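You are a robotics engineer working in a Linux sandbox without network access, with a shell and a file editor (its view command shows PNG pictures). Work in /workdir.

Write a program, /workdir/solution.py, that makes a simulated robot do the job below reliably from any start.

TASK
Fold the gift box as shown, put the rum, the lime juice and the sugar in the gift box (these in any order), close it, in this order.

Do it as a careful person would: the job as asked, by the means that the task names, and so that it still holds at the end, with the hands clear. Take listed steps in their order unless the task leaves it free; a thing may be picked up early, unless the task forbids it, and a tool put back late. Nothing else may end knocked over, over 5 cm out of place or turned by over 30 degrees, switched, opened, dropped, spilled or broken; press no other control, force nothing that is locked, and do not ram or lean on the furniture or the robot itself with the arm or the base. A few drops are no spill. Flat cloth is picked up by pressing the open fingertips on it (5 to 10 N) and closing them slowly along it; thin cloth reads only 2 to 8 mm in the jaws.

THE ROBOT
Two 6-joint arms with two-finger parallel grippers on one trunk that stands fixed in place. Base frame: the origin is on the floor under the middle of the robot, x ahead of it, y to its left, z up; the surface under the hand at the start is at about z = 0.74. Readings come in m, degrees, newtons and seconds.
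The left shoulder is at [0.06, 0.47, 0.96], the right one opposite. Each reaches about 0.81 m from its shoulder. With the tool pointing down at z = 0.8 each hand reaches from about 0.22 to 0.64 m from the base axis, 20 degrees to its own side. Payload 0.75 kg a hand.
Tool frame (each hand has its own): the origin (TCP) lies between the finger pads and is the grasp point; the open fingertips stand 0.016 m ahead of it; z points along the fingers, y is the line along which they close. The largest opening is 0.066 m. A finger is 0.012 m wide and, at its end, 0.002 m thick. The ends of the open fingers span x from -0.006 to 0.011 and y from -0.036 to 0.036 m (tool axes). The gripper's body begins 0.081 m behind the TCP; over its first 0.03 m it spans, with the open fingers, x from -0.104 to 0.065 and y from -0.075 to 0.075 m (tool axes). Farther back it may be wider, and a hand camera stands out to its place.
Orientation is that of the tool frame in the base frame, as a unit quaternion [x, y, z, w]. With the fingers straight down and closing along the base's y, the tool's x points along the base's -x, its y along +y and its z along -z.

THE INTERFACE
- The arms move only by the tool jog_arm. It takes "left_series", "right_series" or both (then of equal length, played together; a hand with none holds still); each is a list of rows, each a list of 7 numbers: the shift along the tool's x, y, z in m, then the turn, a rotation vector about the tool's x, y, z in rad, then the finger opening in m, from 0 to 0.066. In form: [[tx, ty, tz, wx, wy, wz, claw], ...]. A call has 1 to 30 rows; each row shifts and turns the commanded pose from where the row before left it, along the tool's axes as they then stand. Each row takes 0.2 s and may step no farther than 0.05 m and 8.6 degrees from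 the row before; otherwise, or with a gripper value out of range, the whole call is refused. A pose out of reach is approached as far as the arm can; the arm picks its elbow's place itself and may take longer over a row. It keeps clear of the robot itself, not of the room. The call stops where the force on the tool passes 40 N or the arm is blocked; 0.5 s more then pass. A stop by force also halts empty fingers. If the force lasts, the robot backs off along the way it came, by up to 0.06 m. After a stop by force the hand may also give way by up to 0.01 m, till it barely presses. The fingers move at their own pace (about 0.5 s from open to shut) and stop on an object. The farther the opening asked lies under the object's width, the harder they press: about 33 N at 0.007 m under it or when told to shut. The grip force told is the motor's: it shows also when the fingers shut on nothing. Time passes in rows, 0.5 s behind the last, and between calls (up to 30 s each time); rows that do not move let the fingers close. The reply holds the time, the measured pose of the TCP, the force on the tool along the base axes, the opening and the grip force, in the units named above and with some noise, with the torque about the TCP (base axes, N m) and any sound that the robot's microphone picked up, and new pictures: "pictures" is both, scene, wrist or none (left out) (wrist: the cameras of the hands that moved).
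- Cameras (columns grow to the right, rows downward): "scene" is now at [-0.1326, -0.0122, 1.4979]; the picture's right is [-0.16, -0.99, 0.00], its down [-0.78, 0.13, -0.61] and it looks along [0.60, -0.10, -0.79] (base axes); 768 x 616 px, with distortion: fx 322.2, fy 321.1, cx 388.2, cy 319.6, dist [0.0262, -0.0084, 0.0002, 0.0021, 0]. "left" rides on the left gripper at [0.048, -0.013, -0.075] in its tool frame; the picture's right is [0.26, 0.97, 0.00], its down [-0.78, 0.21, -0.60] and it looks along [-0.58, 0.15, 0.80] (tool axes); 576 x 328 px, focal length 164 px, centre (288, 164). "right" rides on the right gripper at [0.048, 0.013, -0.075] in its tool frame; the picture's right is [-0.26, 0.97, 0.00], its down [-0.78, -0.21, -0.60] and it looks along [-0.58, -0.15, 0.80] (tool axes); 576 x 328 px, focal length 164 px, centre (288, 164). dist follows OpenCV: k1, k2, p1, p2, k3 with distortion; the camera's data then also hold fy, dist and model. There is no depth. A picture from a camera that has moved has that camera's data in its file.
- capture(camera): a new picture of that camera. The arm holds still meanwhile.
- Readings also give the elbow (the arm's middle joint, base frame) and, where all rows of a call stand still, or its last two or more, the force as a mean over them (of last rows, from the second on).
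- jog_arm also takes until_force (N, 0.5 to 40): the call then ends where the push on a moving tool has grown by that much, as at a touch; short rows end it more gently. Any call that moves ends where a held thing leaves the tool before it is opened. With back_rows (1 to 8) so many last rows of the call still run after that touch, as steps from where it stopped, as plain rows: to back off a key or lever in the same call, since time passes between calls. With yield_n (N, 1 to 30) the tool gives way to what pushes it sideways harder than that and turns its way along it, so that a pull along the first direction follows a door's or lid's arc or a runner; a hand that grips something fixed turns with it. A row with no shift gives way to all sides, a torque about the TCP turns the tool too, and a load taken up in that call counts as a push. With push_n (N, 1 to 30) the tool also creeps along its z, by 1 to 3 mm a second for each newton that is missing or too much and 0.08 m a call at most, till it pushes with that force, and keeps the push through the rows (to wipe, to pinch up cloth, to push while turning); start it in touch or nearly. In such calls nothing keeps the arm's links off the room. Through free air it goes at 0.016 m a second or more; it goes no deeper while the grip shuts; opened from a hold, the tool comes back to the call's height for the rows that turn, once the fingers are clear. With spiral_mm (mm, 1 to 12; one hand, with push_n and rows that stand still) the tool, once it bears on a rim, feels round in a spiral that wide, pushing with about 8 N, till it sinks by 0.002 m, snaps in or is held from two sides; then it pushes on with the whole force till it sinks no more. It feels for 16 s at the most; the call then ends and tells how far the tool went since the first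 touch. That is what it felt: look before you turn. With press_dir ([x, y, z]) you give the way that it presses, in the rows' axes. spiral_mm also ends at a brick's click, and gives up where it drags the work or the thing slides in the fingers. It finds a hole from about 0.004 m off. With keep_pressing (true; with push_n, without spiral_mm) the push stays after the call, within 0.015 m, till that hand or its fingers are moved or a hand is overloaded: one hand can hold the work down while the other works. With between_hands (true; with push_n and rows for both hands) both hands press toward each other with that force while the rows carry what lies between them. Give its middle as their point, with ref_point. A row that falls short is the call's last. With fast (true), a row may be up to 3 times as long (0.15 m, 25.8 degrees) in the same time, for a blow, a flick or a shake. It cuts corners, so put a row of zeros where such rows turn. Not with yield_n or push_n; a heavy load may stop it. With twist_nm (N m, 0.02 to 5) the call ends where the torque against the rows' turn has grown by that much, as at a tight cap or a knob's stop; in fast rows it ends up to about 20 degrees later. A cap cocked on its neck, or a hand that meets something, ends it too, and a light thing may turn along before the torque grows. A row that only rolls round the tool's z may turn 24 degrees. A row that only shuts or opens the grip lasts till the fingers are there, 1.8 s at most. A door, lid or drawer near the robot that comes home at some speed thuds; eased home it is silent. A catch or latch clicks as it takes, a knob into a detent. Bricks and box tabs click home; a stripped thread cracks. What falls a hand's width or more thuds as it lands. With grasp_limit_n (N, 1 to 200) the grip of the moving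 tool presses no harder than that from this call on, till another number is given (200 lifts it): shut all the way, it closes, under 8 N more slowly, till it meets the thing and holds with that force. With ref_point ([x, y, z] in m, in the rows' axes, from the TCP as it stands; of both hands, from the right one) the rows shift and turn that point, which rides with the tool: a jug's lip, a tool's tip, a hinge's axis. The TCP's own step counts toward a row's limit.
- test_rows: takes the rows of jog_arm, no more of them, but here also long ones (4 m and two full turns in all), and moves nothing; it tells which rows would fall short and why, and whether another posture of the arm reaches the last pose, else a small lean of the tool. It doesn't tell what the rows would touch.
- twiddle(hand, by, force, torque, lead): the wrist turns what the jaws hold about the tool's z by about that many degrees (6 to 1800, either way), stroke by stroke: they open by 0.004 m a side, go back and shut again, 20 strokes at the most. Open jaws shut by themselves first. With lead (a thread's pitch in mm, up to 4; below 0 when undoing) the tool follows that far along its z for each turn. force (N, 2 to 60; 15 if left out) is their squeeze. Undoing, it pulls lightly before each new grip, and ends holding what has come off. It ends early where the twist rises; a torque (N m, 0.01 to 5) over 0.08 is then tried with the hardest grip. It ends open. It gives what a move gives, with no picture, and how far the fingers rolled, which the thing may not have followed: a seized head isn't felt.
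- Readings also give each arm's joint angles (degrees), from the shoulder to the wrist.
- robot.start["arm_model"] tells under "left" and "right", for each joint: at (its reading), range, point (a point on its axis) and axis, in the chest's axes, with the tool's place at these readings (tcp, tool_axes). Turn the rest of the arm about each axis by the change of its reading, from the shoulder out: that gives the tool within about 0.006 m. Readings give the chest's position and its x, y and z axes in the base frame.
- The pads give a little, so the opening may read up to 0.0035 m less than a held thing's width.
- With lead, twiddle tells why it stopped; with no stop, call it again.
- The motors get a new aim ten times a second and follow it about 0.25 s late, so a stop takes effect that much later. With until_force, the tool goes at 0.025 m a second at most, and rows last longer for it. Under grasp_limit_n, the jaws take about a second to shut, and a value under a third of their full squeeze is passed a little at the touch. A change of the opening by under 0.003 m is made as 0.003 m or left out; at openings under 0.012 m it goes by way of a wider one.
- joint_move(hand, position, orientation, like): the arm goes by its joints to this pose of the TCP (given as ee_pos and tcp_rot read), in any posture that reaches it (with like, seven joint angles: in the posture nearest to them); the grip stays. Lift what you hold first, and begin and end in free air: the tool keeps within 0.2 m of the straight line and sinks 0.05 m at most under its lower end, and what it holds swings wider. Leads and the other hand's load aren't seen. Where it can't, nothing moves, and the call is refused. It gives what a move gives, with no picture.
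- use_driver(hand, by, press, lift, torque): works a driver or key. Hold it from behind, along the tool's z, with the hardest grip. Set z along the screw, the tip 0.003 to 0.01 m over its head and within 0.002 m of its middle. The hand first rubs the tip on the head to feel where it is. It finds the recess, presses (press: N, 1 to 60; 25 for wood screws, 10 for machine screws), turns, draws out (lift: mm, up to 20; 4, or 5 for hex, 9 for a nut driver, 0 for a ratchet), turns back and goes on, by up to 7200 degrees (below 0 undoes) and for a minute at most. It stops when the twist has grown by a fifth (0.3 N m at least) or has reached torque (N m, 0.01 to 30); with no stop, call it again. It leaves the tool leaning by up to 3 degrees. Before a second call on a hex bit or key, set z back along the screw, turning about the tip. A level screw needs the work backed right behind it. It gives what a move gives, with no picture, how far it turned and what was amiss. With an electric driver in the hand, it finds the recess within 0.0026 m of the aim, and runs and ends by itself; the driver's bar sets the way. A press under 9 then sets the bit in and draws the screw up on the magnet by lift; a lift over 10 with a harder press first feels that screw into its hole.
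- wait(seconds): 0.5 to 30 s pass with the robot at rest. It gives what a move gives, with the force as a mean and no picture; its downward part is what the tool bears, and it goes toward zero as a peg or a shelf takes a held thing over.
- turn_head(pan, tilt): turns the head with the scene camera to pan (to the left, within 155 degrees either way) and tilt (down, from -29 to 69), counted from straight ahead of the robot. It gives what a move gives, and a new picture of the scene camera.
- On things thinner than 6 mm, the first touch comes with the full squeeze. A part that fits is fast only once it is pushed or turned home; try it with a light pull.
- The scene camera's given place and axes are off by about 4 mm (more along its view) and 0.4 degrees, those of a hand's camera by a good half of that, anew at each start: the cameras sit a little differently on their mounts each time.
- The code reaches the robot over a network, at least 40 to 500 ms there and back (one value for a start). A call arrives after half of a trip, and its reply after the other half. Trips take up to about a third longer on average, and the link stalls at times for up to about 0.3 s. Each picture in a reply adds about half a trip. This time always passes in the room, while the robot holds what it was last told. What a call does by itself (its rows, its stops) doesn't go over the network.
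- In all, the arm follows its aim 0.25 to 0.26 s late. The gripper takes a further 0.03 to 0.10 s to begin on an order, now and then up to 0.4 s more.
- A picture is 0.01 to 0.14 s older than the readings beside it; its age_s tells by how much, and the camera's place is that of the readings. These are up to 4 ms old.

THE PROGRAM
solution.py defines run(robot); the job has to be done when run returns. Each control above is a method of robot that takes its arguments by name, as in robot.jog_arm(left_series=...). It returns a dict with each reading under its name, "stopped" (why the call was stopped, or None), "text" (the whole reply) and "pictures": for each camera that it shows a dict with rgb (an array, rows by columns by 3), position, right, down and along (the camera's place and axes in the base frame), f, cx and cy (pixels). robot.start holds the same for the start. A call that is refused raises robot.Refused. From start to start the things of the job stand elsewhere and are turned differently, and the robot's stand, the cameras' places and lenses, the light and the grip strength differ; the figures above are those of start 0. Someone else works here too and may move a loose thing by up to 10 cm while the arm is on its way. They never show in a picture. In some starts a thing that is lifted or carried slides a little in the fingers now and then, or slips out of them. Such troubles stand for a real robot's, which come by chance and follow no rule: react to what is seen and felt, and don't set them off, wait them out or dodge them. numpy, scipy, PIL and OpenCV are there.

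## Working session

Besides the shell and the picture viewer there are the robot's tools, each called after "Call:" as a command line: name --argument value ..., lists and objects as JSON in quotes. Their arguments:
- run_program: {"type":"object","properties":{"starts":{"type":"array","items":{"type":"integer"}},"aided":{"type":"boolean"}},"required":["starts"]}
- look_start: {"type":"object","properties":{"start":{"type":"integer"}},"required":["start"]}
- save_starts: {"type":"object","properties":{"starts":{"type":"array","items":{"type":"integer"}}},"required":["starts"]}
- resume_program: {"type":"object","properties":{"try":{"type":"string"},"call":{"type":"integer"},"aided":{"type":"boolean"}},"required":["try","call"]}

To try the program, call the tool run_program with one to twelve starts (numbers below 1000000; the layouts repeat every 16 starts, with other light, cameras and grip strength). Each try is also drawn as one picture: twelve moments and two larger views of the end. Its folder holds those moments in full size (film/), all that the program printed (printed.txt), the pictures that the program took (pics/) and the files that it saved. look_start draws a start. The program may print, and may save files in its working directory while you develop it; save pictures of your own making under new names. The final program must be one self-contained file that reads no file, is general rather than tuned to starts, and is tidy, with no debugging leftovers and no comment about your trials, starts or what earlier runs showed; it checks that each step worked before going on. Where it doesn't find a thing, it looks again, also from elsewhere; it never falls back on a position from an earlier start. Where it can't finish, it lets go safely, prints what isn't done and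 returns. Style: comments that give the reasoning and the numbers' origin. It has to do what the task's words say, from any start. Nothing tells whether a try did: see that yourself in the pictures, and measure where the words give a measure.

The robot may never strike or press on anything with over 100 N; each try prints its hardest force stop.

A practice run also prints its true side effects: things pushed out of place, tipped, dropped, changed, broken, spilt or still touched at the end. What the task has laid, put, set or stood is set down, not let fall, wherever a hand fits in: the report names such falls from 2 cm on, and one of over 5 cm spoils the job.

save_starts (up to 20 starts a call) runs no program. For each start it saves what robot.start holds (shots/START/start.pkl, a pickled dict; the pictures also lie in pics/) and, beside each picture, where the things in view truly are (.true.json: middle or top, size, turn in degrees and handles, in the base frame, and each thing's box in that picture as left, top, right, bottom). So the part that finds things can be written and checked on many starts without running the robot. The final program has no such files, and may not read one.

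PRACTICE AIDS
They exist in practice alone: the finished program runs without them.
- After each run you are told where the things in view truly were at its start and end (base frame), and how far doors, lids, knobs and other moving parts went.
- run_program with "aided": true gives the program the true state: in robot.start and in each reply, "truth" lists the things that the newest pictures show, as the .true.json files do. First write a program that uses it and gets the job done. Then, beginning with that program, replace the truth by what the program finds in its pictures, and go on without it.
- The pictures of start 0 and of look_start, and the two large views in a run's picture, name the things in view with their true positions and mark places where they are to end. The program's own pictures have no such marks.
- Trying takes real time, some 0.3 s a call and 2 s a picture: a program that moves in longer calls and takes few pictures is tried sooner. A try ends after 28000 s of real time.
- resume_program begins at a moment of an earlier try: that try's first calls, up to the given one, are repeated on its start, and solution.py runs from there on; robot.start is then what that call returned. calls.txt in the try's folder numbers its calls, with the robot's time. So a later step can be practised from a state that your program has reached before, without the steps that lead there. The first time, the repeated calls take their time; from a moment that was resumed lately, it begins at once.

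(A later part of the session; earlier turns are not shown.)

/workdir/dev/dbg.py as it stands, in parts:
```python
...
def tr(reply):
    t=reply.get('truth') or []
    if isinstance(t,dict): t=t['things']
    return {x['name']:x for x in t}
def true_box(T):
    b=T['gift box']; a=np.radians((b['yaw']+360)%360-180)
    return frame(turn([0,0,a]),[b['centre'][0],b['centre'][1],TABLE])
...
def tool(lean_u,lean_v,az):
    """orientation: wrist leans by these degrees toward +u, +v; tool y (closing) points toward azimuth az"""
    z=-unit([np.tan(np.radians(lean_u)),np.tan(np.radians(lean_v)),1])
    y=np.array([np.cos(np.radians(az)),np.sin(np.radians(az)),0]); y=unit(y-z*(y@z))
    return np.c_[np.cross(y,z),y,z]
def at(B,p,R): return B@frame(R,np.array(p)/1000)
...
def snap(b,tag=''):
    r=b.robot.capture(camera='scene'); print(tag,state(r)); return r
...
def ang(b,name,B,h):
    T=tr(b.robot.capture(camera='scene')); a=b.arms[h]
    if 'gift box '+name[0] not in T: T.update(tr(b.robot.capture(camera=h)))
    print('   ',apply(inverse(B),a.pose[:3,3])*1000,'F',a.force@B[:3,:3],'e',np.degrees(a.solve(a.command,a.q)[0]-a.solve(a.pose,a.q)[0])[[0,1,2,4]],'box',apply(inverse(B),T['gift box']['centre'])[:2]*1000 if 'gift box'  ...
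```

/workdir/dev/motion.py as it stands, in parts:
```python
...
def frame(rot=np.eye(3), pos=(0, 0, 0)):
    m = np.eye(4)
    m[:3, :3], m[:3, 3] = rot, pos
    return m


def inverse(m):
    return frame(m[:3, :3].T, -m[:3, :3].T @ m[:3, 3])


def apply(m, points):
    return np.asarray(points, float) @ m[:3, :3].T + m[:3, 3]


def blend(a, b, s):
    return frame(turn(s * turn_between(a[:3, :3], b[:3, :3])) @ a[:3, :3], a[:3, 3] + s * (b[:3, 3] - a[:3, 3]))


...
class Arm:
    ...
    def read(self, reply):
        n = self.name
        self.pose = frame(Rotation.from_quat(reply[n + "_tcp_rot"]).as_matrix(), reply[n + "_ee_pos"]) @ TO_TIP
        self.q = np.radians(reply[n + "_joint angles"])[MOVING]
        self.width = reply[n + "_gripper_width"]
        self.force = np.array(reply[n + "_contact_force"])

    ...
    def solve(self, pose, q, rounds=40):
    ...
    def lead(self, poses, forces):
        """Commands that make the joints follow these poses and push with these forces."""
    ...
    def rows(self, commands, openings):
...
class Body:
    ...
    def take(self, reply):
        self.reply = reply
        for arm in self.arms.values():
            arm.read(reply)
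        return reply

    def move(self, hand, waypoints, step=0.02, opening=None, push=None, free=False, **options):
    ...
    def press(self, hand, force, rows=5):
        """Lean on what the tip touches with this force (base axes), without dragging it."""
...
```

View /workdir/start0/pics/000_scene.png

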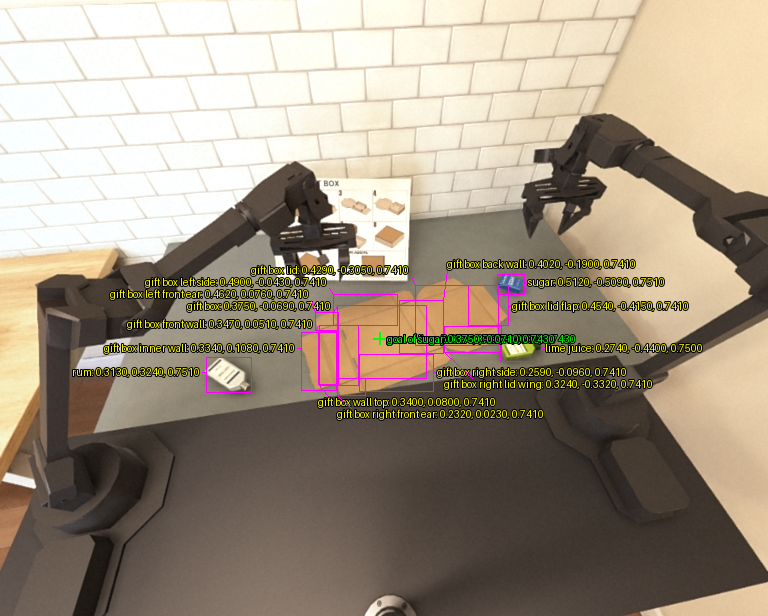

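```bash
cd /workdir; cat runs/014_start2/printed.txt | head -60; echo; cat runs/013_start2/printed.txt | head -60; ls runs/014_start2 runs/014_start2/pics | head -50
```

```text
    [ 34.9 -69.2   7.7] F [-1.3  0.  21.9] e [0.  3.8 1.2 1.1] box [ 1.  -0.2] [0.0]
touch [-151.7   41.4    2.9] low 1.4
edge [-143.9   37.4    2.9]
15    [-96.4  36.4  25.2] F [ 0.3 -1.4 -6.5] e [-0.1 -1.6 -0.2 -0.1] box [ 3.9 -0.7] [0.0]
30    [-93.9  38.1  34.9] F [ 0.6 -0.9 -6.7] e [-0.1 -1.5 -0.5  0.4] box [ 3.9 -0.7] [0.0]
50    [-84.7  37.4  45.4] F [-3.1  4.2 -3.7] e [-0.2 -0.9 -0.2 -0.1] box [ 3.9 -0.7] [0.0]
70    [-69.1  35.   52.4] F [-5.9  8.2  0.5] e [-0.2  0.7 -0.  -0.5] box [ 3.9 -0.7] [0.0]
90    [-53.9  34.8  51.4] F [-7.4  9.6  1.3] e [-0.2  0.5  0.1 -0.6] box [ 3.9 -0.7] [0.0]
90    [-52.4  33.   51.3] F [ 1.4 -2.7  3.7] e [-0.1  0.7  0.6 -0.7] box [ 3.9 -0.7] [0.0]
30    [-86.4  37.3  27.1] F [ 5.7 -7.1 -1.1] e [ 0.2 -0.7  0.6 -0.5] box [ 3.9 -0.7] [0.0]
100    [-48.4  35.4  48.9] F [-7.1  9.6  2.5] e [-0.3  0.9 -0.6  0.1] box [ 3.9 -0.7] [0.0]
40    [-83.8  37.   33. ] F [  7.  -10.5  -4.9] e [ 0.2 -1.7  0.5 -0.6] box [ 3.9 -0.7] [0.0]
120    [-35.1  34.9  43.5] F [-6.5 10.2  1.6] e [-0.3  0.6 -0.3  0. ] box [ 3.9 -0.7] [0.0]
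50    [-78.7  36.5  37.5] F [  6.2 -11.5  -5.4] e [ 0.1 -1.8  0.6 -0.6] box [ 3.9 -0.7] [0.0]
140    [-25.9  35.4  35.5] F [-7.7 10.6  2.2] e [-0.2  0.8 -0.5  0. ] box [ 3.9 -0.7] [0.0]
60    [-73.1  36.   40.4] F [  7.2 -11.9  -5.1] e [ 0.1 -2.   0.6 -0.3] box [ 3.9 -0.7] [0.0]
155    [-20.2  35.6  26.3] F [-7.8 10.1  2.4] e [-0.2  0.6 -0.3 -0.1] box [ 3.9 -0.7] [0.0]
60    [-72.2  36.4  40.6] F [  6.3 -10.7  -4.8] e [ 0.2 -2.   0.7 -0.4] box [ 3.9 -0.7] [0.0]
 box [0.471, 0.046, 0.741] -172.0 t0 FW0
 box [0.471, 0.046, 0.741] -172.0 t0 
[[-0.2 -0.3 -0.   0.1 -0.3 -0.3]
 [ 0.2  1.2  0.6  0.4  0.4  0.5]]

    [ 24.4 -30.6   7.3] F [-10.8  -5.   23.7] e [-0.1  4.4  1.3  0.9] box [1.2 0.8] [0.0]
slow
    [-158.8   -8.6    2.6] F [-4.1 15.5 12.4] e [ 0.   1.3 -0.5 -0.8] box [0. 0.] [0.0]
    [-151.3  -15.6    2.3] F [-9.9  7.2  6.1] e [-1.5  1.  -0.3 -0.2] box [0. 0.] [0.0]
    [-151.   -17.7    2.2] F [-9.8  6.   5. ] e [-1.3  0.7 -0.2 -0.5] box [0. 0.] [0.0]
    [-151.2  -17.9    3. ] F [-6.3  0.6 -4.5] e [-1.3 -1.8 -0.1 -0.4] box [0. 0.] [0.0]
    [-151.3  -18.3    3.5] F [-5.1 -4.5 -6.8] e [-1.3 -2.  -0.  -0. ] box [0. 0.] [0.0]
    [-140.8  -15.7    5.9] F [ 1.7 -5.  -6.9] e [-0.2 -2.   0.1  0.1] box [0. 0.] [0.0]
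    [-140.6  -16.7    8.5] F [ 1.7 -9.1 -6.6] e [-0.2 -2.   0.3  0.2] box [0. 0.] [0.0]
    [-140.2  -17.    11. ] F [ 2.3 -9.9 -6.5] e [-0.2 -1.9  0.2  0.5] box [0. 0.] [0.0]
fast
    [-157.3   -9.3    2.3] F [-5.6 14.6 14.3] e [-0.1  1.1 -0.2 -0.9] box [0. 0.] [0.0]
    [-151.3  -16.9    2.4] F [-11.1  10.8   7.9] e [-1.6  0.8  0.1 -0.3] box [0. 0.] [0.0]
    [-151.1  -19.3    2.4] F [-9.5  5.2  6.7] e [-1.3  0.7 -0.2 -0.4] box [0. 0.] [0.0]
    [-142.3  -15.9    8.6] F [ 1.5 -1.1 -6.6] e [-0.4 -2.  -0.2  0.3] box [0. 0.] [0.0]
open
    [-134.    -8.5    6.9] F [-5.  15.7 13.4] e [-0.   1.1  0.3 -1.3] box [0. 0.] [0.0]
    [-128.7  -16.6    7. ] F [-12.6  11.8   7.2] e [-1.8  1.  -0.2 -0.3] box [0. 0.] [0.0]
    [-128.3  -19.3    7.1] F [-12.5  11.6   7. ] e [-1.3  0.8 -0.3  0.2] box [0. 0.] [0.0]
    [-128.6  -19.7    8.8] F [-7.4  1.6 -3.8] e [-1.3 -1.7  0.1 -0.3] box [0. 0.] [0.1]
    [-127.9  -20.     9.5] F [-6.6  2.  -5.2] e [-1.2 -1.9  0.3 -0.1] box [0. 0.] [0.4]
    [-127.8  -20.     9.9] F [-4.9 -8.  -5.7] e [-1.2 -2.2  0.4 -0.1] box [0. 0.] [0.8]
    [-127.9  -19.7   10.3] F [-4.6 -8.2 -7. ] e [-1.2 -2.3  0.4  0.1] box [0. 0.] [1.2]
    [-127.6  -19.9   12.2] F [ -3.7 -12.9  -6.6] e [-1.1 -2.4  0.5  0.1] box [0. 0.] [3.3]
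scoop
    [ -0.3 197.   26.9] F [-6.7  2.9  4.9] e [-0.6  0.4 -0.1 -0.7] box [0. 0.] [-0.0, -0.0, -0.0]
    [ -1.1 182.1  25.9] F [-6.4  4.6  5.4] e [-0.3  0.3 -0.4 -0.6] box [0. 0.] [-0.0, -0.0, -0.0]
    [ -1.3 173.3  25.8] F [-4.7  3.8  5.4] e [-0.1  0.4 -0.4 -0.8] box [0. 0.] [-0.0, -0.0, -0.0]
    [ -2.7 173.4  25. ] F [ 6.3 -2.5 -7.4] e [-0.2 -2.1  0.8 -0.7] box [0. 0.] [-0.0, -0.0, -0.0]
    [ -3.4 173.6  25.7] F [ 7.3 -3.2 -8.4] e [-0.2 -2.3  0.8 -0.7] box [0. 0.] [-0.0, -0.0, -0.0]
    [ -3.9 173.7  28.5] F [ 8.2 -2.1 -8.2] e [-0.2 -2.1  0.7 -0.7] box [0. 0.] [-0.0, -0.0, -0.0]
    [ -4.1 173.5  31.3] F [ 7.7 -3.2 -8. ] e [-0.3 -2.1  0.6 -0.7] box [0. 0.] [-0.0, -0.0, -0.0]
    [ -1.4 157.6  34.2] F [-6.5  3.9  5.4] e [-0.2  0.2 -0.3 -0.8] box [0. 0.] [-0.0, -0.0, -0.0]
runs/014_start2:
calls.txt
film
film.png
pics
printed.txt
solution.py

runs/014_start2/pics:
000_left.json
000_left.png
000_right.json
000_right.png
000_scene.json
000_scene.png
006_scene.json
006_scene.png
016_scene.json
016_scene.png
018_scene.json
018_scene.png
020_scene.json
020_scene.png
022_scene.json
022_scene.png
024_scene.json
024_scene.png
026_scene.json
026_scene.png
028_scene.json
028_scene.png
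030_scene.json
030_scene.png
032_scene.json
032_scene.png
034_scene.json
034_scene.png
036_scene.json
036_scene.png
038_scene.json
038_scene.png
040_scene.json
040_scene.png
042_scene.json
042_scene.png
044_scene.json
044_scene.png
046_scene.json
046_scene.png
049_scene.json
```

```bash
cd /workdir; cat > dev/exp.py <<'EOF'

def pad(R,w,side): return frame(pos=[0,-side*w/2,0])
def lift(b,h,B,hinge,out,width,R,w,name,verbose=True,upto=90,N=6):
    """hinge: point on the hinge (mm, box axes); out: unit vector from hinge to the free edge"""
    A=b.arms[h]; out=np.array(out,float); hinge=np.array(hinge,float); up=np.array([0,0,1.])
    side=np.sign(R[:,1]@out); P=pad(R,w,side)
    low=5.5*abs(R[2,0])
    def pose(p): return at(B,p,R)@P
    def where(): return apply(inverse(B),(A.pose@inverse(P))[:3,3])*1000
    def rep(tag):
        if verbose:
            T=tr(b.robot.capture(camera='scene'))
            if 'gift box '+name not in T: T.update(tr(b.robot.capture(camera=h)))
            print(tag,where(),'F',A.force@B[:3,:3],'e',np.degrees(A.solve(A.command,A.q)[0]-A.solve(A.pose,A.q)[0])[[0,1,2,4]],'box',apply(inverse(B),T['gift box']['centre'])[:2]*1000,T['gift box']['yaw'],T.get('gift box '+name,{}).get('now'))
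    e=hinge+out*(width+10)
    b.move(h,[pose(e+70*up)],opening=w,free=True); b.move(h,[pose(e+(14+low)*up)],0.015,free=True)
    b.move(h,[pose(e+(low-4)*up)],0.004); p=where(); rep('touch')
    W=B[:3,:3]
    b.press(h,W@(-3*up)); 
    b.move(h,[pose(p-out*14)],0.002,push=W@(-3*up-2*out)); p=where(); rep('edge')
    b.press(h,W@(-N*out-3*up)); p=where(); rep('press')
    c=p-out*width
    for dz in (1,3,5,8,12):
        b.move(h,[pose(p+dz*up)],0.001,push=W@(-N*out)); rep('up %d'%dz)
    def arc(t,r): return c+r*(out*np.cos(np.radians(t))+up*np.sin(np.radians(t)))
    def along(t): return -(out*np.cos(np.radians(t))+up*np.sin(np.radians(t)))
    def push(pose_):
        d=apply(inverse(B),(pose_@inverse(P))[:3,3])*1000-c; t=np.degrees(np.arctan2(d@up,d@out))
        return W@(along(t)*np.interp(t,[0,35,65],[N,N-1,0]))
    rad=lambda t: np.interp(t,[0,40,80],[width,width,width-13])
    for t0,t1 in ((13,30),(30,50),(50,70),(70,upto)):
        b.move(h,[pose(arc(t,rad(t))) for t in np.linspace(t0,t1,6)[1:]],0.003,push=push)
        rep(t1)
    return pose,arc,rep
EOF
cat > dev/run.py <<'EOF'
def run(robot):
    b=Body(robot); B=true_box(tr(robot.start)); L=b.arms['left']
    RH=tool(-10,-30,170); 
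    b.move('right',[at(B,[40,-20,120],RH)],opening=0,free=True); b.move('right',[at(B,[40,-20,20],RH)],free=True)
    b.move('right',[at(B,[40,-20,3],RH)],0.005)
    b.press('right',[0,0,-12]);  ang(b,['right side'],B,'right')
    pose,arc,rep=lift(b,'left',B,[-91.5,-10,0],[-1,0,0],53,tool(-15,10,0),0.04,'right side')
    for t in (30,100,40,120,50):
        b.move('left',[pose(arc(t,38))],0.006); rep(t)
    b.move('left',[pose(arc(60,38)+[0,0,80])]); snap(b)
    robot.wait(seconds=30); snap(b)
EOF
cat > dev/mk.sh <<'EOF'
cd /workdir; cat dev/motion.py dev/dbg.py dev/exp.py dev/run.py > solution.py; python3 -c "import ast;ast.parse(open('solution.py').read())"
EOF
sh dev/mk.sh
```

```text
(no output)
```

Call:
run_program --starts '[2]' --aided true

```text
start 2: the program ran to its end; ended at 92 s after 46 calls; force stops 0; side effects: kit box is still touched; picture: runs/015_start2/film.png
truly, at the start (base frame, m): gift box middle [0.467, 0.046, 0.741], turned -170.0 degrees; rum middle [0.461, 0.421, 0.751], turned 130.0 degrees; gift box inside top [0.467, 0.044, 0.743], turned -170.0 degrees; lime juice middle [0.501, -0.428, 0.75], turned -160.0 degrees; sugar middle [0.352, -0.358, 0.751], turned 93.0 degrees; gift box right front ear middle [0.329, 0.146, 0.741], turned to -0.0 degrees (shut 90.0, open 0.0); gift box right lid wing middle [0.403, -0.214, 0.741], turned to 0.0 degrees (shut 90.0, open 0.0); gift box right side middle [0.351, 0.025, 0.741], turned to 0.0 degrees (shut 90.0, open 0.0); gift box right back ear middle [0.372, -0.096, 0.741], turned to 0.0 degrees (shut 90.0, open 0.0); gift box lid middle [0.509, -0.192, 0.741], turned to 0.0 degrees (shut 90.0, open 0.0); gift box front wall middle [0.446, 0.167, 0.741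], turned to -0.0 degrees (shut 90.0, open 0.0); gift box wall top middle [0.44, 0.196, 0.741], turned to -0.0 degrees (shut 90.0, open 0.0); gift box inner wall middle [0.435, 0.225, 0.741], turned to -0.0 degrees (shut 90.0, open 0.0); gift box lid flap middle [0.528, -0.304, 0.741], turned to 0.0 degrees (shut 90.0, open 0.0); gift box back wall middle [0.488, -0.076, 0.741], turned to -0.0 degrees (shut 90.0, open 0.0); gift box left lid wing middle [0.616, -0.177, 0.741], turned to 0.0 degrees (shut 90.0, open 0.0)
truly, at the end (base frame, m): gift box middle [0.468, 0.047, 0.741], turned -170.0 degrees; rum middle [0.461, 0.421, 0.751], turned 130.0 degrees; gift box inside top [0.468, 0.046, 0.743], turned -170.0 degrees; lime juice middle [0.501, -0.428, 0.75], turned -160.0 degrees; sugar middle [0.352, -0.358, 0.751], turned 93.0 degrees; gift box left side middle [0.584, 0.068, 0.742], turned to 0.1 degrees (shut 90.0, open 0.0); gift box back wall middle [0.489, -0.074, 0.741], turned to 0.1 degrees (shut 90.0, open 0.0); gift box left back ear middle [0.605, -0.053, 0.742], turned to 0.1 degrees (shut 90.0, open 0.0); gift box right side middle [0.352, 0.027, 0.742], turned to 0.0 degrees (shut 90.0, open 0.0); gift box front wall middle [0.447, 0.169, 0.742], turned to 0.0 degrees (shut 90.0, open 0.0); gift box left front ear middle [0.563, 0.188, 0.742], turned to -0.0 degrees (shut 90.0, open 0.0); gift box right back ear middle [0.373, -0.094, 0.742], turned to 0.1 degrees (shut 90.0, open 0.0); gift box wall top middle [0.442, 0.198, 0.742], turned to -0.0 degrees (shut 90.0, open 0.0); gift box right front ear middle [0.331, 0.148, 0.742], turned to -0.0 degrees (shut 90.0, open 0.0); gift box inner wall middle [0.437, 0.227, 0.742], turned to -0.0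 degrees (shut 90.0, open 0.0); gift box lid middle [0.509, -0.19, 0.742], turned to -0.0 degrees (shut 90.0, open 0.0)
truly, parts that move: gift box right front ear turns from 90 (shut) to 0 (open) degrees: -0 at the start, -0 to -0 on the way, -0 at the end; gift box right lid wing turns from 90 (shut) to 0 (open) degrees: 0 at the start, 0 to 0 on the way, 0 at the end; gift box right side turns from 90 (shut) to 0 (open) degrees: 0 at the start, 0 to 0 on the way, 0 at the end; gift box right back ear turns from 90 (shut) to 0 (open) degrees: 0 at the start, 0 to 0.1 on the way, 0.1 at the end; gift box lid turns from 90 (shut) to 0 (open) degrees: 0 at the start, 0 to 0 on the way, -0 at the end; gift box front wall turns from 90 (shut) to 0 (open) degrees: -0 at the start, -0 to -0 on the way, 0 at the end; gift box wall top turns from 90 (shut) to 0 (open) degrees: -0 at the start, -0 to -0 on the way, -0 at the end; gift box inner wall turns from 90 (shut) to 0 (open) degrees: -0 at the start, -0 to -0 on the way, -0 at the end
    [ 40.1 -21.    7.3] F [-1.8 -1.2 23. ] e [0.2 2.9 1.6 1. ] box [1.3 1.8] [0.0]
touch [-152.6  -10.2    2.1] F [-4.2 16.9 11.9] e [-0.1  1.2 -0.  -1.1] box [1.3 1.8] -170.0 0.0
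edge [-147.1  -13.4    2.1] F [-10.4  10.1   8.7] e [-1.4  1.1 -0.1 -0.2] box [1.3 1.8] -170.0 0.0
press [-146.7  -14.5    2.2] F [-11.3  13.1   4.7] e [-1.2  0.6 -0.2 -0.2] box [1.3 1.8] -170.0 0.0
up 1 [-137.1  -17.6    7. ] F [-0.7  0.6 -3.3] e [-0.2 -1.6  0.2 -0.4] box [1.3 1.8] -170.0 0.0
up 3 [-137.   -17.7    7.9] F [ 0.9 -6.6 -5.5] e [-0.2 -2.   0.2  0. ] box [1.3 1.8] -170.0 0.0
up 5 [-136.7  -18.8   10.8] F [  3.5 -11.6  -6.3] e [-0.2 -1.9  0.2  0.3] box [1.3 1.8] -170.0 0.0
up 8 [-136.4  -18.8   13.8] F [  3.9 -13.5  -6.3] e [-0.1 -1.9  0.2  0.4] box [1.3 1.8] -170.0 0.0
up 12 [-136.6  -17.5   16. ] F [ 1.4 -6.5 -5.9] e [-0.1 -2.1  0.   0.4] box [1.3 1.8] -170.0 0.0
30 [-131.7  -11.6   22.5] F [ 0.3 -1.2 -7.3] e [-0.3 -2.1 -0.3  0.3] box [1.3 1.8] -170.0 0.0
50 [-123.6  -11.3   32.9] F [ 0.  -0.9 -6.2] e [-0.1 -1.6 -0.8  0.6] box [1.3 1.8] -170.0 0.0
70 [-108.8  -15.2   43.2] F [-6.3 12.4  2.3] e [-0.2  0.5 -0.3 -0.1] box [1.3 1.8] -170.0 0.0
90 [-93.5 -16.1  43. ] F [-5.3 13.6  1.9] e [-0.1  0.5 -0.2  0.1] box [1.3 1.8] -170.0 0.0
30 [-126.1  -15.6   21. ] F [ 2.  -2.8  3.2] e [ 0.2  0.6  0.5 -0.2] box [1.3 1.8] -170.0 0.0
100 [-86.2 -16.2  39.9] F [-5.6 12.   2. ] e [-0.1  0.3  0.  -0.2] box [1.3 1.8] -170.0 0.0
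40 [-122.   -14.5   23.2] F [  5.4 -13.6  -5. ] e [ 0.3 -2.1  0.6 -0.3] box [1.2 0.8] -170.0 0.0
120 [-75.  -16.2  34.6] F [-6.  12.3  1.6] e [-0.2  0.4 -0.4  0.3] box [1.2 0.8] -170.0 0.0
50 [-118.2  -14.6   27.9] F [  5.6 -15.1  -4.1] e [ 0.1 -2.   0.4 -0.2] box [1.2 0.8] -170.0 0.0
 box [0.468, 0.047, 0.741] -170.0 t0 
 box [0.468, 0.047, 0.741] -170.0 t0
```

```bash
cd /workdir; cat > dev/exp.py <<'EOF'

def pad(R,w,side): return frame(pos=[0,-side*w/2,0])
def glide(b,h,pose,force,rows,chunk=30,after=None):
    A=b.arms[h]; goal=A.lead([pose],[np.array(force,float)])[0]; c0=A.command
    cs=[blend(c0,goal,(i+1)/rows) for i in range(rows)]
    for i in range(0,rows,chunk):
        part=cs[i:i+chunk]
        b.take(b.robot.jog_arm(**{h+'_series':A.rows(part,[A.opening]*len(part))})); A.command=part[-1]
        if b.reply['stopped']: raise RuntimeError(b.reply['stopped'])
        if after and after(): break
    A.aim=pose
def trial(b,h,B,hinge,out,width,R,w,name,N=6,rows=40,chunk=4):
    A=b.arms[h]; out=np.array(out,float); hinge=np.array(hinge,float); up=np.array([0,0,1.])
    side=np.sign(R[:,1]@out); P=pad(R,w,side)
    low=5.5*abs(R[2,0])
    def pose(p): return at(B,p,R)@P
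    def where(): return apply(inverse(B),(A.pose@inverse(P))[:3,3])*1000
    def angle():
        T=tr(b.robot.capture(camera=h))
        if 'gift box '+name not in T: T.update(tr(b.robot.capture(camera='scene')))
        return T.get('gift box '+name,{}).get('now')
    e=hinge+out*(width+10)
    b.move(h,[pose(e+50*up)],opening=w,free=True); b.move(h,[pose(e+(14+low)*up)],0.015,free=True)
    b.move(h,[pose(e+(low-4)*up)],0.004); p=where()
    W=B[:3,:3]
    b.press(h,W@(-3*up)); 
    b.move(h,[pose(p-out*14)],0.002,push=W@(-3*up-2*out))
    b.press(h,W@(-N*out-3*up)); p=where(); log=[]
    def after():
        d=where()-p
        if d[2]>0.25: log.append('%.1f/%.1f:%s'%(-d@out,d[2],angle()))
        return -d@out>5
    glide(b,h,pose(p+7*up),W@(-N*out),rows,chunk,after)
    print('   ',p,' '.join(log))
    A.aim=A.pose.copy()
    b.move(h,[pose(p+20*out+10*up)],0.005)
    b.move(h,[pose(p+20*out+50*up)])
    if angle()>0.5:
        b.move(h,[pose(p-10*out+50*up)]);b.move(h,[pose(p-10*out-3*up)],0.01);b.move(h,[pose(p-10*out+50*up)]); print('    flat again',angle())
EOF
cat > dev/run.py <<'EOF'
def run(robot):
    b=Body(robot); B=true_box(tr(robot.start)); L=b.arms['left']
    RH=tool(-10,-30,170); 
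    b.move('right',[at(B,[40,-20,120],RH)],opening=0,free=True); b.move('right',[at(B,[40,-20,20],RH)],free=True)
    b.move('right',[at(B,[40,-20,3],RH)],0.005)
    b.press('right',[0,0,-12]);  ang(b,['right side'],B,'right')
    for lu,lv,N in ((-15,10,6),(-5,10,6),(3,10,6),(-25,10,6),(-15,0,6),(-5,0,6),(-15,10,10),(-5,10,10),(-15,10,3),(-10,25,6)):
        print(lu,lv,N)
        try: trial(b,'left',B,[-91.5,-10,0],[-1,0,0],53,tool(lu,lv,0),0.04,'right side',N)
        except RuntimeError as e: print(e); break
EOF
sh dev/mk.sh
```

```text
(no output)
```

Call:
run_program --starts '[2]' --aided true

```text
start 2: the program ran to its end; ended at 273 s after 198 calls; force stops 0; side effects: kit box is still touched; picture: runs/016_start2/film.png
truly, at the start (base frame, m): gift box middle [0.467, 0.046, 0.741], turned -170.0 degrees; rum middle [0.461, 0.421, 0.751], turned 130.0 degrees; gift box inside top [0.467, 0.044, 0.743], turned -170.0 degrees; lime juice middle [0.501, -0.428, 0.75], turned -160.0 degrees; sugar middle [0.352, -0.358, 0.751], turned 93.0 degrees; gift box right front ear middle [0.329, 0.146, 0.741], turned to -0.0 degrees (shut 90.0, open 0.0); gift box right lid wing middle [0.403, -0.214, 0.741], turned to 0.0 degrees (shut 90.0, open 0.0); gift box right side middle [0.351, 0.025, 0.741], turned to 0.0 degrees (shut 90.0, open 0.0); gift box right back ear middle [0.372, -0.096, 0.741], turned to 0.0 degrees (shut 90.0, open 0.0); gift box lid middle [0.509, -0.192, 0.741], turned to 0.0 degrees (shut 90.0, open 0.0); gift box front wall middle [0.446, 0.167, 0.741], turned to -0.0 degrees (shut 90.0, open 0.0); gift box wall top middle [0.44, 0.196, 0.741], turned to -0.0 degrees (shut 90.0, open 0.0); gift box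 inner wall middle [0.435, 0.225, 0.741], turned to -0.0 degrees (shut 90.0, open 0.0); gift box lid flap middle [0.528, -0.304, 0.741], turned to 0.0 degrees (shut 90.0, open 0.0); gift box back wall middle [0.488, -0.076, 0.741], turned to -0.0 degrees (shut 90.0, open 0.0); gift box left lid wing middle [0.616, -0.177, 0.741], turned to 0.0 degrees (shut 90.0, open 0.0)
truly, at the end (base frame, m): gift box middle [0.469, 0.046, 0.741], turned -170.0 degrees; rum middle [0.461, 0.421, 0.751], turned 130.0 degrees; gift box inside top [0.469, 0.044, 0.743], turned -170.0 degrees; lime juice middle [0.501, -0.428, 0.75], turned -160.0 degrees; sugar middle [0.352, -0.358, 0.751], turned 93.0 degrees; gift box right side middle [0.352, 0.025, 0.741], turned to 0.0 degrees (shut 90.0, open 0.0); gift box left side middle [0.585, 0.066, 0.742], turned to 0.1 degrees (shut 90.0, open 0.0); gift box back wall middle [0.49, -0.076, 0.741], turned to 0.1 degrees (shut 90.0, open 0.0); gift box left back ear middle [0.606, -0.055, 0.742], turned to 0.1 degrees (shut 90.0, open 0.0); gift box right back ear middle [0.374, -0.096, 0.742], turned to 0.2 degrees (shut 90.0, open 0.0); gift box front wall middle [0.447, 0.167, 0.742], turned to 0.0 degrees (shut 90.0, open 0.0); gift box right front ear middle [0.331, 0.146, 0.742], turned to 0.1 degrees (shut 90.0, open 0.0); gift box left front ear middle [0.564, 0.187, 0.742], turned to -0.0 degrees (shut 90.0, open 0.0); gift box wall top middle [0.442, 0.196, 0.742], turned to -0.0 degrees (shut 90.0, open 0.0); gift box inner wall middle [0.437, 0.225, 0.742], turned to -0.0 degrees (shut 90.0, open 0.0); gift box lid middle [0.51, -0.192, 0.742], turned to -0.1 degrees (shut 90.0, open 0.0)
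truly, parts that move: gift box right front ear turns from 90 (shut) to 0 (open) degrees: -0 at the start, -0 to 0.1 on the way, 0.1 at the end; gift box right lid wing turns from 90 (shut) to 0 (open) degrees: 0 at the start, 0 to 0 on the way, 0 at the end; gift box right side turns from 90 (shut) to 0 (open) degrees: 0 at the start, -0.1 to 1.9 on the way, 0 at the end; gift box right back ear turns from 90 (shut) to 0 (open) degrees: 0 at the start, 0 to 0.2 on the way, 0.2 at the end; gift box lid turns from 90 (shut) to 0 (open) degrees: 0 at the start, -0.1 to 0 on the way, -0.1 at the end; gift box front wall turns from 90 (shut) to 0 (open) degrees: -0 at the start, -0 to -0 on the way, 0 at the end; gift box wall top turns from 90 (shut) to 0 (open) degrees: -0 at the start, -0 to -0 on the way, -0 at the end; gift box inner wall turns from 90 (shut) to 0 (open) degrees: -0 at the start, -0 to -0 on the way, -0 at the end
    [ 39.1 -21.    7. ] F [19.6 10.6 24.6] e [0.2 2.8 1.9 0.8] box [1.2 0.8] [0.0]
-15 10 6
    [-147.   -13.2    2.3] -0.7/0.8:0.0 -0.4/1.3:0.0 -0.2/2.3:0.0 10.0/4.4:0.0
-5 10 6
    [-145.   -13.3    2.2] 5.1/2.9:0.7
3 10 6
    [-129.9  -11.2    6.5] 3.9/0.9:0.0 5.1/1.8:0.0
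-25 10 6
    [-150.1  -17.3    2.8] -0.1/0.3:0.0 0.0/0.8:0.0 0.3/1.4:0.0 11.5/4.0:0.0
-15 0 6
    [-145.8   -9.3   -0.3] -0.1/0.3:0.3 -0.1/0.8:0.7 -0.3/0.4:0.4 -0.2/1.9:1.9
    flat again 0.0
-5 0 6
    [-145.2   -8.9   -0.8] 0.4/0.8:0.5 0.5/1.1:0.7
-15 10 10
    [-146.6  -20.2    3.2] 21.5/3.8:0.0
-5 10 10
    [-124.1  -12.3    5.4] 2.1/1.4:0.0 5.4/3.2:0.0
-15 10 3
    [-147.4  -18.     2.2] 0.0/1.0:0.0 -0.0/1.6:0.0 1.1/2.4:-0.0 4.5/3.2:0.0 4.9/4.8:0.0 6.6/6.9:0.0
-10 25 6
    [-145.4  -24.3    4.8] -0.0/0.7:0.0 0.1/0.7:0.0 -0.1/0.9:0.0 0.2/1.9:0.0 0.1/2.4:0.0 10.4/4.6:0.0
```

```bash
cd /workdir; python3 - <<'EOF'
s=open('dev/exp.py').read()
s=s.replace("""        if d[2]>0.25: log.append('%.1f/%.1f:%s'%(-d@out,d[2],angle()))
        return -d@out>5
    glide(b,h,pose(p+7*up),W@(-N*out),rows,chunk,after)""","""        if d[2]>1.5: log.append('%.1f/%.1f:%s'%(-d@out,d[2],angle()))
        return -d@out>5 or d[2]>5
    glide(b,h,pose(p+16*up),W@(-N*out),rows,chunk,after)""")
s=s.replace("print('   ',p,' '.join(log))","print(p,' '.join(log))").replace("; print('    flat again',angle())","")
open('dev/exp.py','w').write(s)
s=open('dev/run.py').read()
s=s.replace("((-15,10,6),(-5,10,6),(3,10,6),(-25,10,6),(-15,0,6),(-5,0,6),(-15,10,10),(-5,10,10),(-15,10,3),(-10,25,6))","((-15,5,6),(-15,0,6),(-15,-5,6),(-15,-10,6),(-15,-15,6),(-15,-22,6),(-8,5,6),(-8,-3,6),(-8,-10,6),(-25,-3,6),(-35,-3,6),(-15,-3,3),(-15,-3,9))").replace("print(lu,lv,N)","print(lu,lv,N,end=' ')")
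open('dev/run.py','w').write(s)
EOF
sh dev/mk.sh
```

```text
(no output)
```

Call:
run_program --starts '[2]' --aided true

```text
start 2: the program ran to its end; ended at 176 s after 123 calls; force stops 0; side effects: kit box is still touched; picture: runs/017_start2/film.png
truly, at the start (base frame, m): gift box middle [0.467, 0.046, 0.741], turned -170.0 degrees; rum middle [0.461, 0.421, 0.751], turned 130.0 degrees; gift box inside top [0.467, 0.044, 0.743], turned -170.0 degrees; lime juice middle [0.501, -0.428, 0.75], turned -160.0 degrees; sugar middle [0.352, -0.358, 0.751], turned 93.0 degrees; gift box right front ear middle [0.329, 0.146, 0.741], turned to -0.0 degrees (shut 90.0, open 0.0); gift box right lid wing middle [0.403, -0.214, 0.741], turned to 0.0 degrees (shut 90.0, open 0.0); gift box right side middle [0.351, 0.025, 0.741], turned to 0.0 degrees (shut 90.0, open 0.0); gift box right back ear middle [0.372, -0.096, 0.741], turned to 0.0 degrees (shut 90.0, open 0.0); gift box lid middle [0.509, -0.192, 0.741], turned to 0.0 degrees (shut 90.0, open 0.0); gift box front wall middle [0.446, 0.167, 0.741], turned to -0.0 degrees (shut 90.0, open 0.0); gift box wall top middle [0.44, 0.196, 0.741], turned to -0.0 degrees (shut 90.0, open 0.0); gift box inner wall middle [0.435, 0.225, 0.741], turned to -0.0 degrees (shut 90.0, open 0.0); gift box lid flap middle [0.528, -0.304, 0.741], turned to 0.0 degrees (shut 90.0, open 0.0); gift box back wall middle [0.488, -0.076, 0.741], turned to -0.0 degrees (shut 90.0, open 0.0); gift box left lid wing middle [0.616, -0.177, 0.741], turned to 0.0 degrees (shut 90.0, open 0.0)
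truly, at the end (base frame, m): gift box middle [0.469, 0.047, 0.741], turned -170.0 degrees; rum middle [0.461, 0.421, 0.751], turned 130.0 degrees; gift box inside top [0.47, 0.045, 0.743], turned -170.0 degrees; lime juice middle [0.501, -0.428, 0.75], turned -160.0 degrees; sugar middle [0.352, -0.358, 0.751], turned 93.0 degrees; gift box right side middle [0.353, 0.026, 0.741], turned to 0.0 degrees (shut 90.0, open 0.0); gift box left side middle [0.586, 0.068, 0.742], turned to 0.1 degrees (shut 90.0, open 0.0); gift box back wall middle [0.491, -0.074, 0.741], turned to 0.1 degrees (shut 90.0, open 0.0); gift box right back ear middle [0.374, -0.094, 0.742], turned to 0.1 degrees (shut 90.0, open 0.0); gift box left back ear middle [0.607, -0.053, 0.742], turned to 0.1 degrees (shut 90.0, open 0.0); gift box right front ear middle [0.332, 0.147, 0.742], turned to 0.1 degrees (shut 90.0, open 0.0); gift box front wall middle [0.448, 0.168, 0.742], turned to 0.0 degrees (shut 90.0, open 0.0); gift box left front ear middle [0.564, 0.188, 0.742], turned to -0.0 degrees (shut 90.0, open 0.0); gift box wall top middle [0.443, 0.198, 0.742], turned to -0.0 degrees (shut 90.0, open 0.0); gift box inner wall middle [0.438, 0.227, 0.742], turned to -0.0 degrees (shut 90.0, open 0.0); gift box lid middle [0.511, -0.191, 0.742], turned to -0.0 degrees (shut 90.0, open 0.0)
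truly, parts that move: gift box right front ear turns from 90 (shut) to 0 (open) degrees: -0 at the start, -0 to 0.1 on the way, 0.1 at the end; gift box right lid wing turns from 90 (shut) to 0 (open) degrees: 0 at the start, 0 to 0 on the way, 0 at the end; gift box right side turns from 90 (shut) to 0 (open) degrees: 0 at the start, -0.1 to 7.2 on the way, 0 at the end; gift box right back ear turns from 90 (shut) to 0 (open) degrees: 0 at the start, 0 to 0.1 on the way, 0.1 at the end; gift box lid turns from 90 (shut) to 0 (open) degrees: 0 at the start, -0.1 to 0 on the way, -0 at the end; gift box front wall turns from 90 (shut) to 0 (open) degrees: -0 at the start, -0 to -0 on the way, 0 at the end; gift box wall top turns from 90 (shut) to 0 (open) degrees: -0 at the start, -0 to -0 on the way, -0 at the end; gift box inner wall turns from 90 (shut) to 0 (open) degrees: -0 at the start, -0 to -0 on the way, -0 at the end
    [ 40.8 -21.1   7.2] F [ 1.5  0.2 23.2] e [0.1 2.8 1.6 1.1] box [2.3 1.6] [0.0]
-15 5 6 [-145.3  -11.5    1.1] 0.4/3.0:1.2 0.6/4.6:2.8 7.5/13.7:0.7
-15 0 6 [-144.9  -14.    -0.1] 0.2/2.8:3.2 0.1/4.0:4.5 11.1/14.9:0.4
-15 -5 6 [-144.2  -12.4   -0.8] 0.0/2.3:2.4 -0.1/2.9:3.1 0.0/3.7:4.0 0.1/6.6:6.5
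-15 -10 6 [-143.6  -15.9   -0.9] -0.6/1.6:1.7 -0.5/3.0:2.5 10.9/11.2:0.9
-15 -15 6 [-143.1  -13.2   -1. ] 0.0/3.8:4.1 0.2/6.6:7.2
-15 -22 6 (None, ['row 3 (row 3: joint 2 at its end (1 is at the shoulder); short by 0.003 m and 0.0 degrees)'])
```

```bash
cd /workdir; cat >> dev/exp.py <<'EOF'
def lift(b,h,B,hinge,out,width,R,w,name,N=6,stages=(15,30,45,60,75),step=0.002):
    A=b.arms[h]; out=np.array(out,float); hinge=np.array(hinge,float); up=np.array([0,0,1.])
    side=np.sign(R[:,1]@out); P=pad(R,w,side)
    low=5.5*abs(R[2,0])
    def pose(p): return at(B,p,R)@P
    def where(): return apply(inverse(B),(A.pose@inverse(P))[:3,3])*1000
    def angle():
        T=tr(b.robot.capture(camera=h))
        if 'gift box '+name not in T: T.update(tr(b.robot.capture(camera='scene')))
        return T.get('gift box '+name,{}).get('now')
    e=hinge+out*(width+10)
    b.move(h,[pose(e+50*up)],opening=w,free=True); b.move(h,[pose(e+(14+low)*up)],0.015,free=True)
    b.move(h,[pose(e+(low-4)*up)],0.004); p=where()
    W=B[:3,:3]
    b.press(h,W@(-3*up)); 
    b.move(h,[pose(p-out*14)],0.002,push=W@(-3*up-2*out))
    b.press(h,W@(-N*out-3*up)); p=where(); print('edge',p)
    c=p-out*width
    def arc(t,r): return c+r*(out*np.cos(np.radians(t))+up*np.sin(np.radians(t)))
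    def polar(q): d=q-c; return np.array([np.degrees(np.arctan2(d@up,d@out)),np.hypot(d@up,d@out)])
    def push(pose_):
        t=np.radians(polar(apply(inverse(B),(pose_@inverse(P))[:3,3])*1000)[0])
        return W@(-N*(out*np.cos(t)+up*np.sin(t)))
    def rep(tag): print(tag,polar(where()),'e',np.degrees(A.solve(A.command,A.q)[0]-A.solve(A.pose,A.q)[0])[[0,1,2,4]].round(2).tolist(),angle())
    glide(b,h,pose(p+1*up),W@(-N*out),10); t0=1
    for t1 in stages:
        b.move(h,[pose(arc(t,width)) for t in np.linspace(t0,t1,4)[1:]],step,push=push); t0=t1
        rep(t1)
    return pose,arc,rep
EOF
cat > dev/run.py <<'EOF'
def run(robot):
    b=Body(robot); B=true_box(tr(robot.start)); L=b.arms['left']
    RH=tool(-10,-30,170); 
    b.move('right',[at(B,[40,-20,120],RH)],opening=0,free=True); b.move('right',[at(B,[40,-20,20],RH)],free=True)
    b.move('right',[at(B,[40,-20,3],RH)],0.005)
    b.press('right',[0,0,-12]);  ang(b,['right side'],B,'right')
    pose,arc,rep=lift(b,'left',B,[-91.5,-10,0],[-1,0,0],53,tool(-15,-8,0),0.05,'right side')
    b.move('left',[pose(arc(75,75))],0.006); rep('free')
    b.move('left',[pose(arc(10,75)),pose(arc(10,38))],0.01); rep('under')
    for t in (45,10,60,10,75,15,90,20,105,30,120,40,135,50):
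        b.move('left',[pose(arc(t,38))],0.006); rep(t)
    b.move('left',[pose(arc(60,38)+[0,0,80])]); snap(b)
    robot.wait(seconds=30); snap(b)
EOF
sh dev/mk.sh
```

```text
(no output)
```

Call:
run_program --starts '[2]' --aided true

```text
start 2: the program crashed; ended at 41 s after 23 calls; force stops 0; side effects: kit box is still touched; picture: runs/018_start2/film.png
truly, at the start (base frame, m): gift box middle [0.467, 0.046, 0.741], turned -170.0 degrees; rum middle [0.461, 0.421, 0.751], turned 130.0 degrees; gift box inside top [0.467, 0.044, 0.743], turned -170.0 degrees; lime juice middle [0.501, -0.428, 0.75], turned -160.0 degrees; sugar middle [0.352, -0.358, 0.751], turned 93.0 degrees; gift box right front ear middle [0.329, 0.146, 0.741], turned to -0.0 degrees (shut 90.0, open 0.0); gift box right lid wing middle [0.403, -0.214, 0.741], turned to 0.0 degrees (shut 90.0, open 0.0); gift box right side middle [0.351, 0.025, 0.741], turned to 0.0 degrees (shut 90.0, open 0.0); gift box right back ear middle [0.372, -0.096, 0.741], turned to 0.0 degrees (shut 90.0, open 0.0); gift box lid middle [0.509, -0.192, 0.741], turned to 0.0 degrees (shut 90.0, open 0.0); gift box front wall middle [0.446, 0.167, 0.741], turned to -0.0 degrees (shut 90.0, open 0.0); gift box wall top middle [0.44, 0.196, 0.741], turned to -0.0 degrees (shut 90.0, open 0.0); gift box inner wall middle [0.435, 0.225, 0.741], turned to -0.0 degrees (shut 90.0, open 0.0); gift box lid flap middle [0.528, -0.304, 0.741], turned to 0.0 degrees (shut 90.0, open 0.0); gift box back wall middle [0.488, -0.076, 0.741], turned to -0.0 degrees (shut 90.0, open 0.0); gift box left lid wing middle [0.616, -0.177, 0.741], turned to 0.0 degrees (shut 90.0, open 0.0)
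truly, at the end (base frame, m): gift box middle [0.468, 0.047, 0.741], turned -170.0 degrees; gift box inside top [0.468, 0.045, 0.743], turned -170.0 degrees; lime juice middle [0.501, -0.428, 0.75], turned -160.0 degrees; sugar middle [0.352, -0.358, 0.751], turned 93.0 degrees; gift box right side middle [0.351, 0.026, 0.742], turned to 0.7 degrees (shut 90.0, open 0.0); gift box left side middle [0.584, 0.067, 0.741], turned to 0.1 degrees (shut 90.0, open 0.0); gift box back wall middle [0.489, -0.075, 0.741], turned to 0.1 degrees (shut 90.0, open 0.0); gift box left back ear middle [0.605, -0.054, 0.742], turned to 0.1 degrees (shut 90.0, open 0.0); gift box right front ear middle [0.33, 0.147, 0.742], turned to -0.0 degrees (shut 90.0, open 0.0); gift box right back ear middle [0.372, -0.094, 0.742], turned to 0.0 degrees (shut 90.0, open 0.0); gift box front wall middle [0.446, 0.168, 0.742], turned to 0.1 degrees (shut 90.0, open 0.0); gift box left front ear middle [0.563, 0.188, 0.742], turned to 0.0 degrees (shut 90.0, open 0.0); gift box wall top middle [0.441, 0.198, 0.742], turned to -0.0 degrees (shut 90.0, open 0.0); gift box inner wall middle [0.436, 0.227, 0.742], turned to -0.0 degrees (shut 90.0, open 0.0); gift box lid middle [0.509, -0.191, 0.742], turned to -0.1 degrees (shut 90.0, open 0.0); gift box left lid wing middle [0.616, -0.176, 0.742], turned to 0.0 degrees (shut 90.0, open 0.0)
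truly, parts that move: gift box right front ear turns from 90 (shut) to 0 (open) degrees: -0 at the start, -0 to -0 on the way, -0 at the end; gift box right lid wing turns from 90 (shut) to 0 (open) degrees: 0 at the start, 0 to 0 on the way, 0 at the end; gift box right side turns from 90 (shut) to 0 (open) degrees: 0 at the start, 0 to 3.9 on the way, 0.7 at the end; gift box right back ear turns from 90 (shut) to 0 (open) degrees: 0 at the start, 0 to 0 on the way, 0 at the end; gift box lid turns from 90 (shut) to 0 (open) degrees: 0 at the start, -0.1 to 0 on the way, -0.1 at the end; gift box front wall turns from 90 (shut) to 0 (open) degrees: -0 at the start, -0 to 0.1 on the way, 0.1 at the end; gift box wall top turns from 90 (shut) to 0 (open) degrees: -0 at the start, -0 to -0 on the way, -0 at the end; gift box inner wall turns from 90 (shut) to 0 (open) degrees: -0 at the start, -0 to -0 on the way, -0 at the end
    [ 39.4 -21.4   7.3] F [24.9 15.  24.9] e [0.1 3.5 0.7 1.7] box [1.2 0.8] [0.0]
edge [-145.1   -9.2   -1. ]
15 [ 5.  53.3] e [-1.31, -2.58, -0.08, -0.42] 3.9
30 [24.7 40.7] e [-0.26, -2.28, -0.05, 0.17] 0.7
45 [40.4 39.9] e [-0.15, -2.06, -0.21, 0.3] 0.7
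60 [57.2 41.3] e [-0.14, 0.09, -0.33, 0.21] 0.7
75 [69.8 38.9] e [-0.2, 0.33, 0.01, -0.04] 0.7
Traceback (most recent call last):
  File "solution.py", line 299, in run
    b.move('left',[pose(arc(75,75))],0.006); rep('free')
    ~~~~~~^^^^^^^^^^^^^^^^^^^^^^^^^^^^^^^^^
  File "solution.py", line 177, in move
    raise RuntimeError(str((self.reply["stopped"], short)))
RuntimeError: (None, ['row 1 (row 1: the arm would meet the other arm; short by 0.034 m and 3.0 degrees)'])
```

```bash
cd /workdir; cat > dev/run.py <<'EOF'
def run(robot):
    b=Body(robot); B=true_box(tr(robot.start)); L=b.arms['left']
    RH=tool(0,-35,170); 
    b.move('right',[at(B,[0,-20,120],RH)],opening=0,free=True); b.move('right',[at(B,[0,-20,20],RH)],free=True)
    b.move('right',[at(B,[0,-20,3],RH)],0.005)
    b.press('right',[0,0,-13]);  ang(b,['right side'],B,'right')
    def out_(pose,arc,t,r):
        L.aim=L.pose.copy(); b.move('left',[pose(arc(t,r))],0.006); b.move('left',[frame(pos=[0,0,.04])@pose(arc(t,r))]); snap(b)
    for N in (6,10):
        pose,arc,rep=lift(b,'left',B,[-91.5,10,0],[-1,0,0],53,tool(-15,-8,0),0.03,'right side',N=N,stages=(30,45),step=0.004)
        out_(pose,arc,45,70)
    pose,arc,rep=lift(b,'left',B,[-118,93,0],[0,1,0],58,tool(8,15,90),0.03,'right front ear',stages=(15,30,45,60,75))
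    out_(pose,arc,70,80)
    pose,arc,rep=lift(b,'left',B,[0,156.4,0],[0,1,0],52,tool(8,15,90),0.03,'inner wall',stages=(15,30,45,60,75))
    snap(b)
    out_(pose,arc,70,80)
EOF
sh dev/mk.sh
```

```text
(no output)
```

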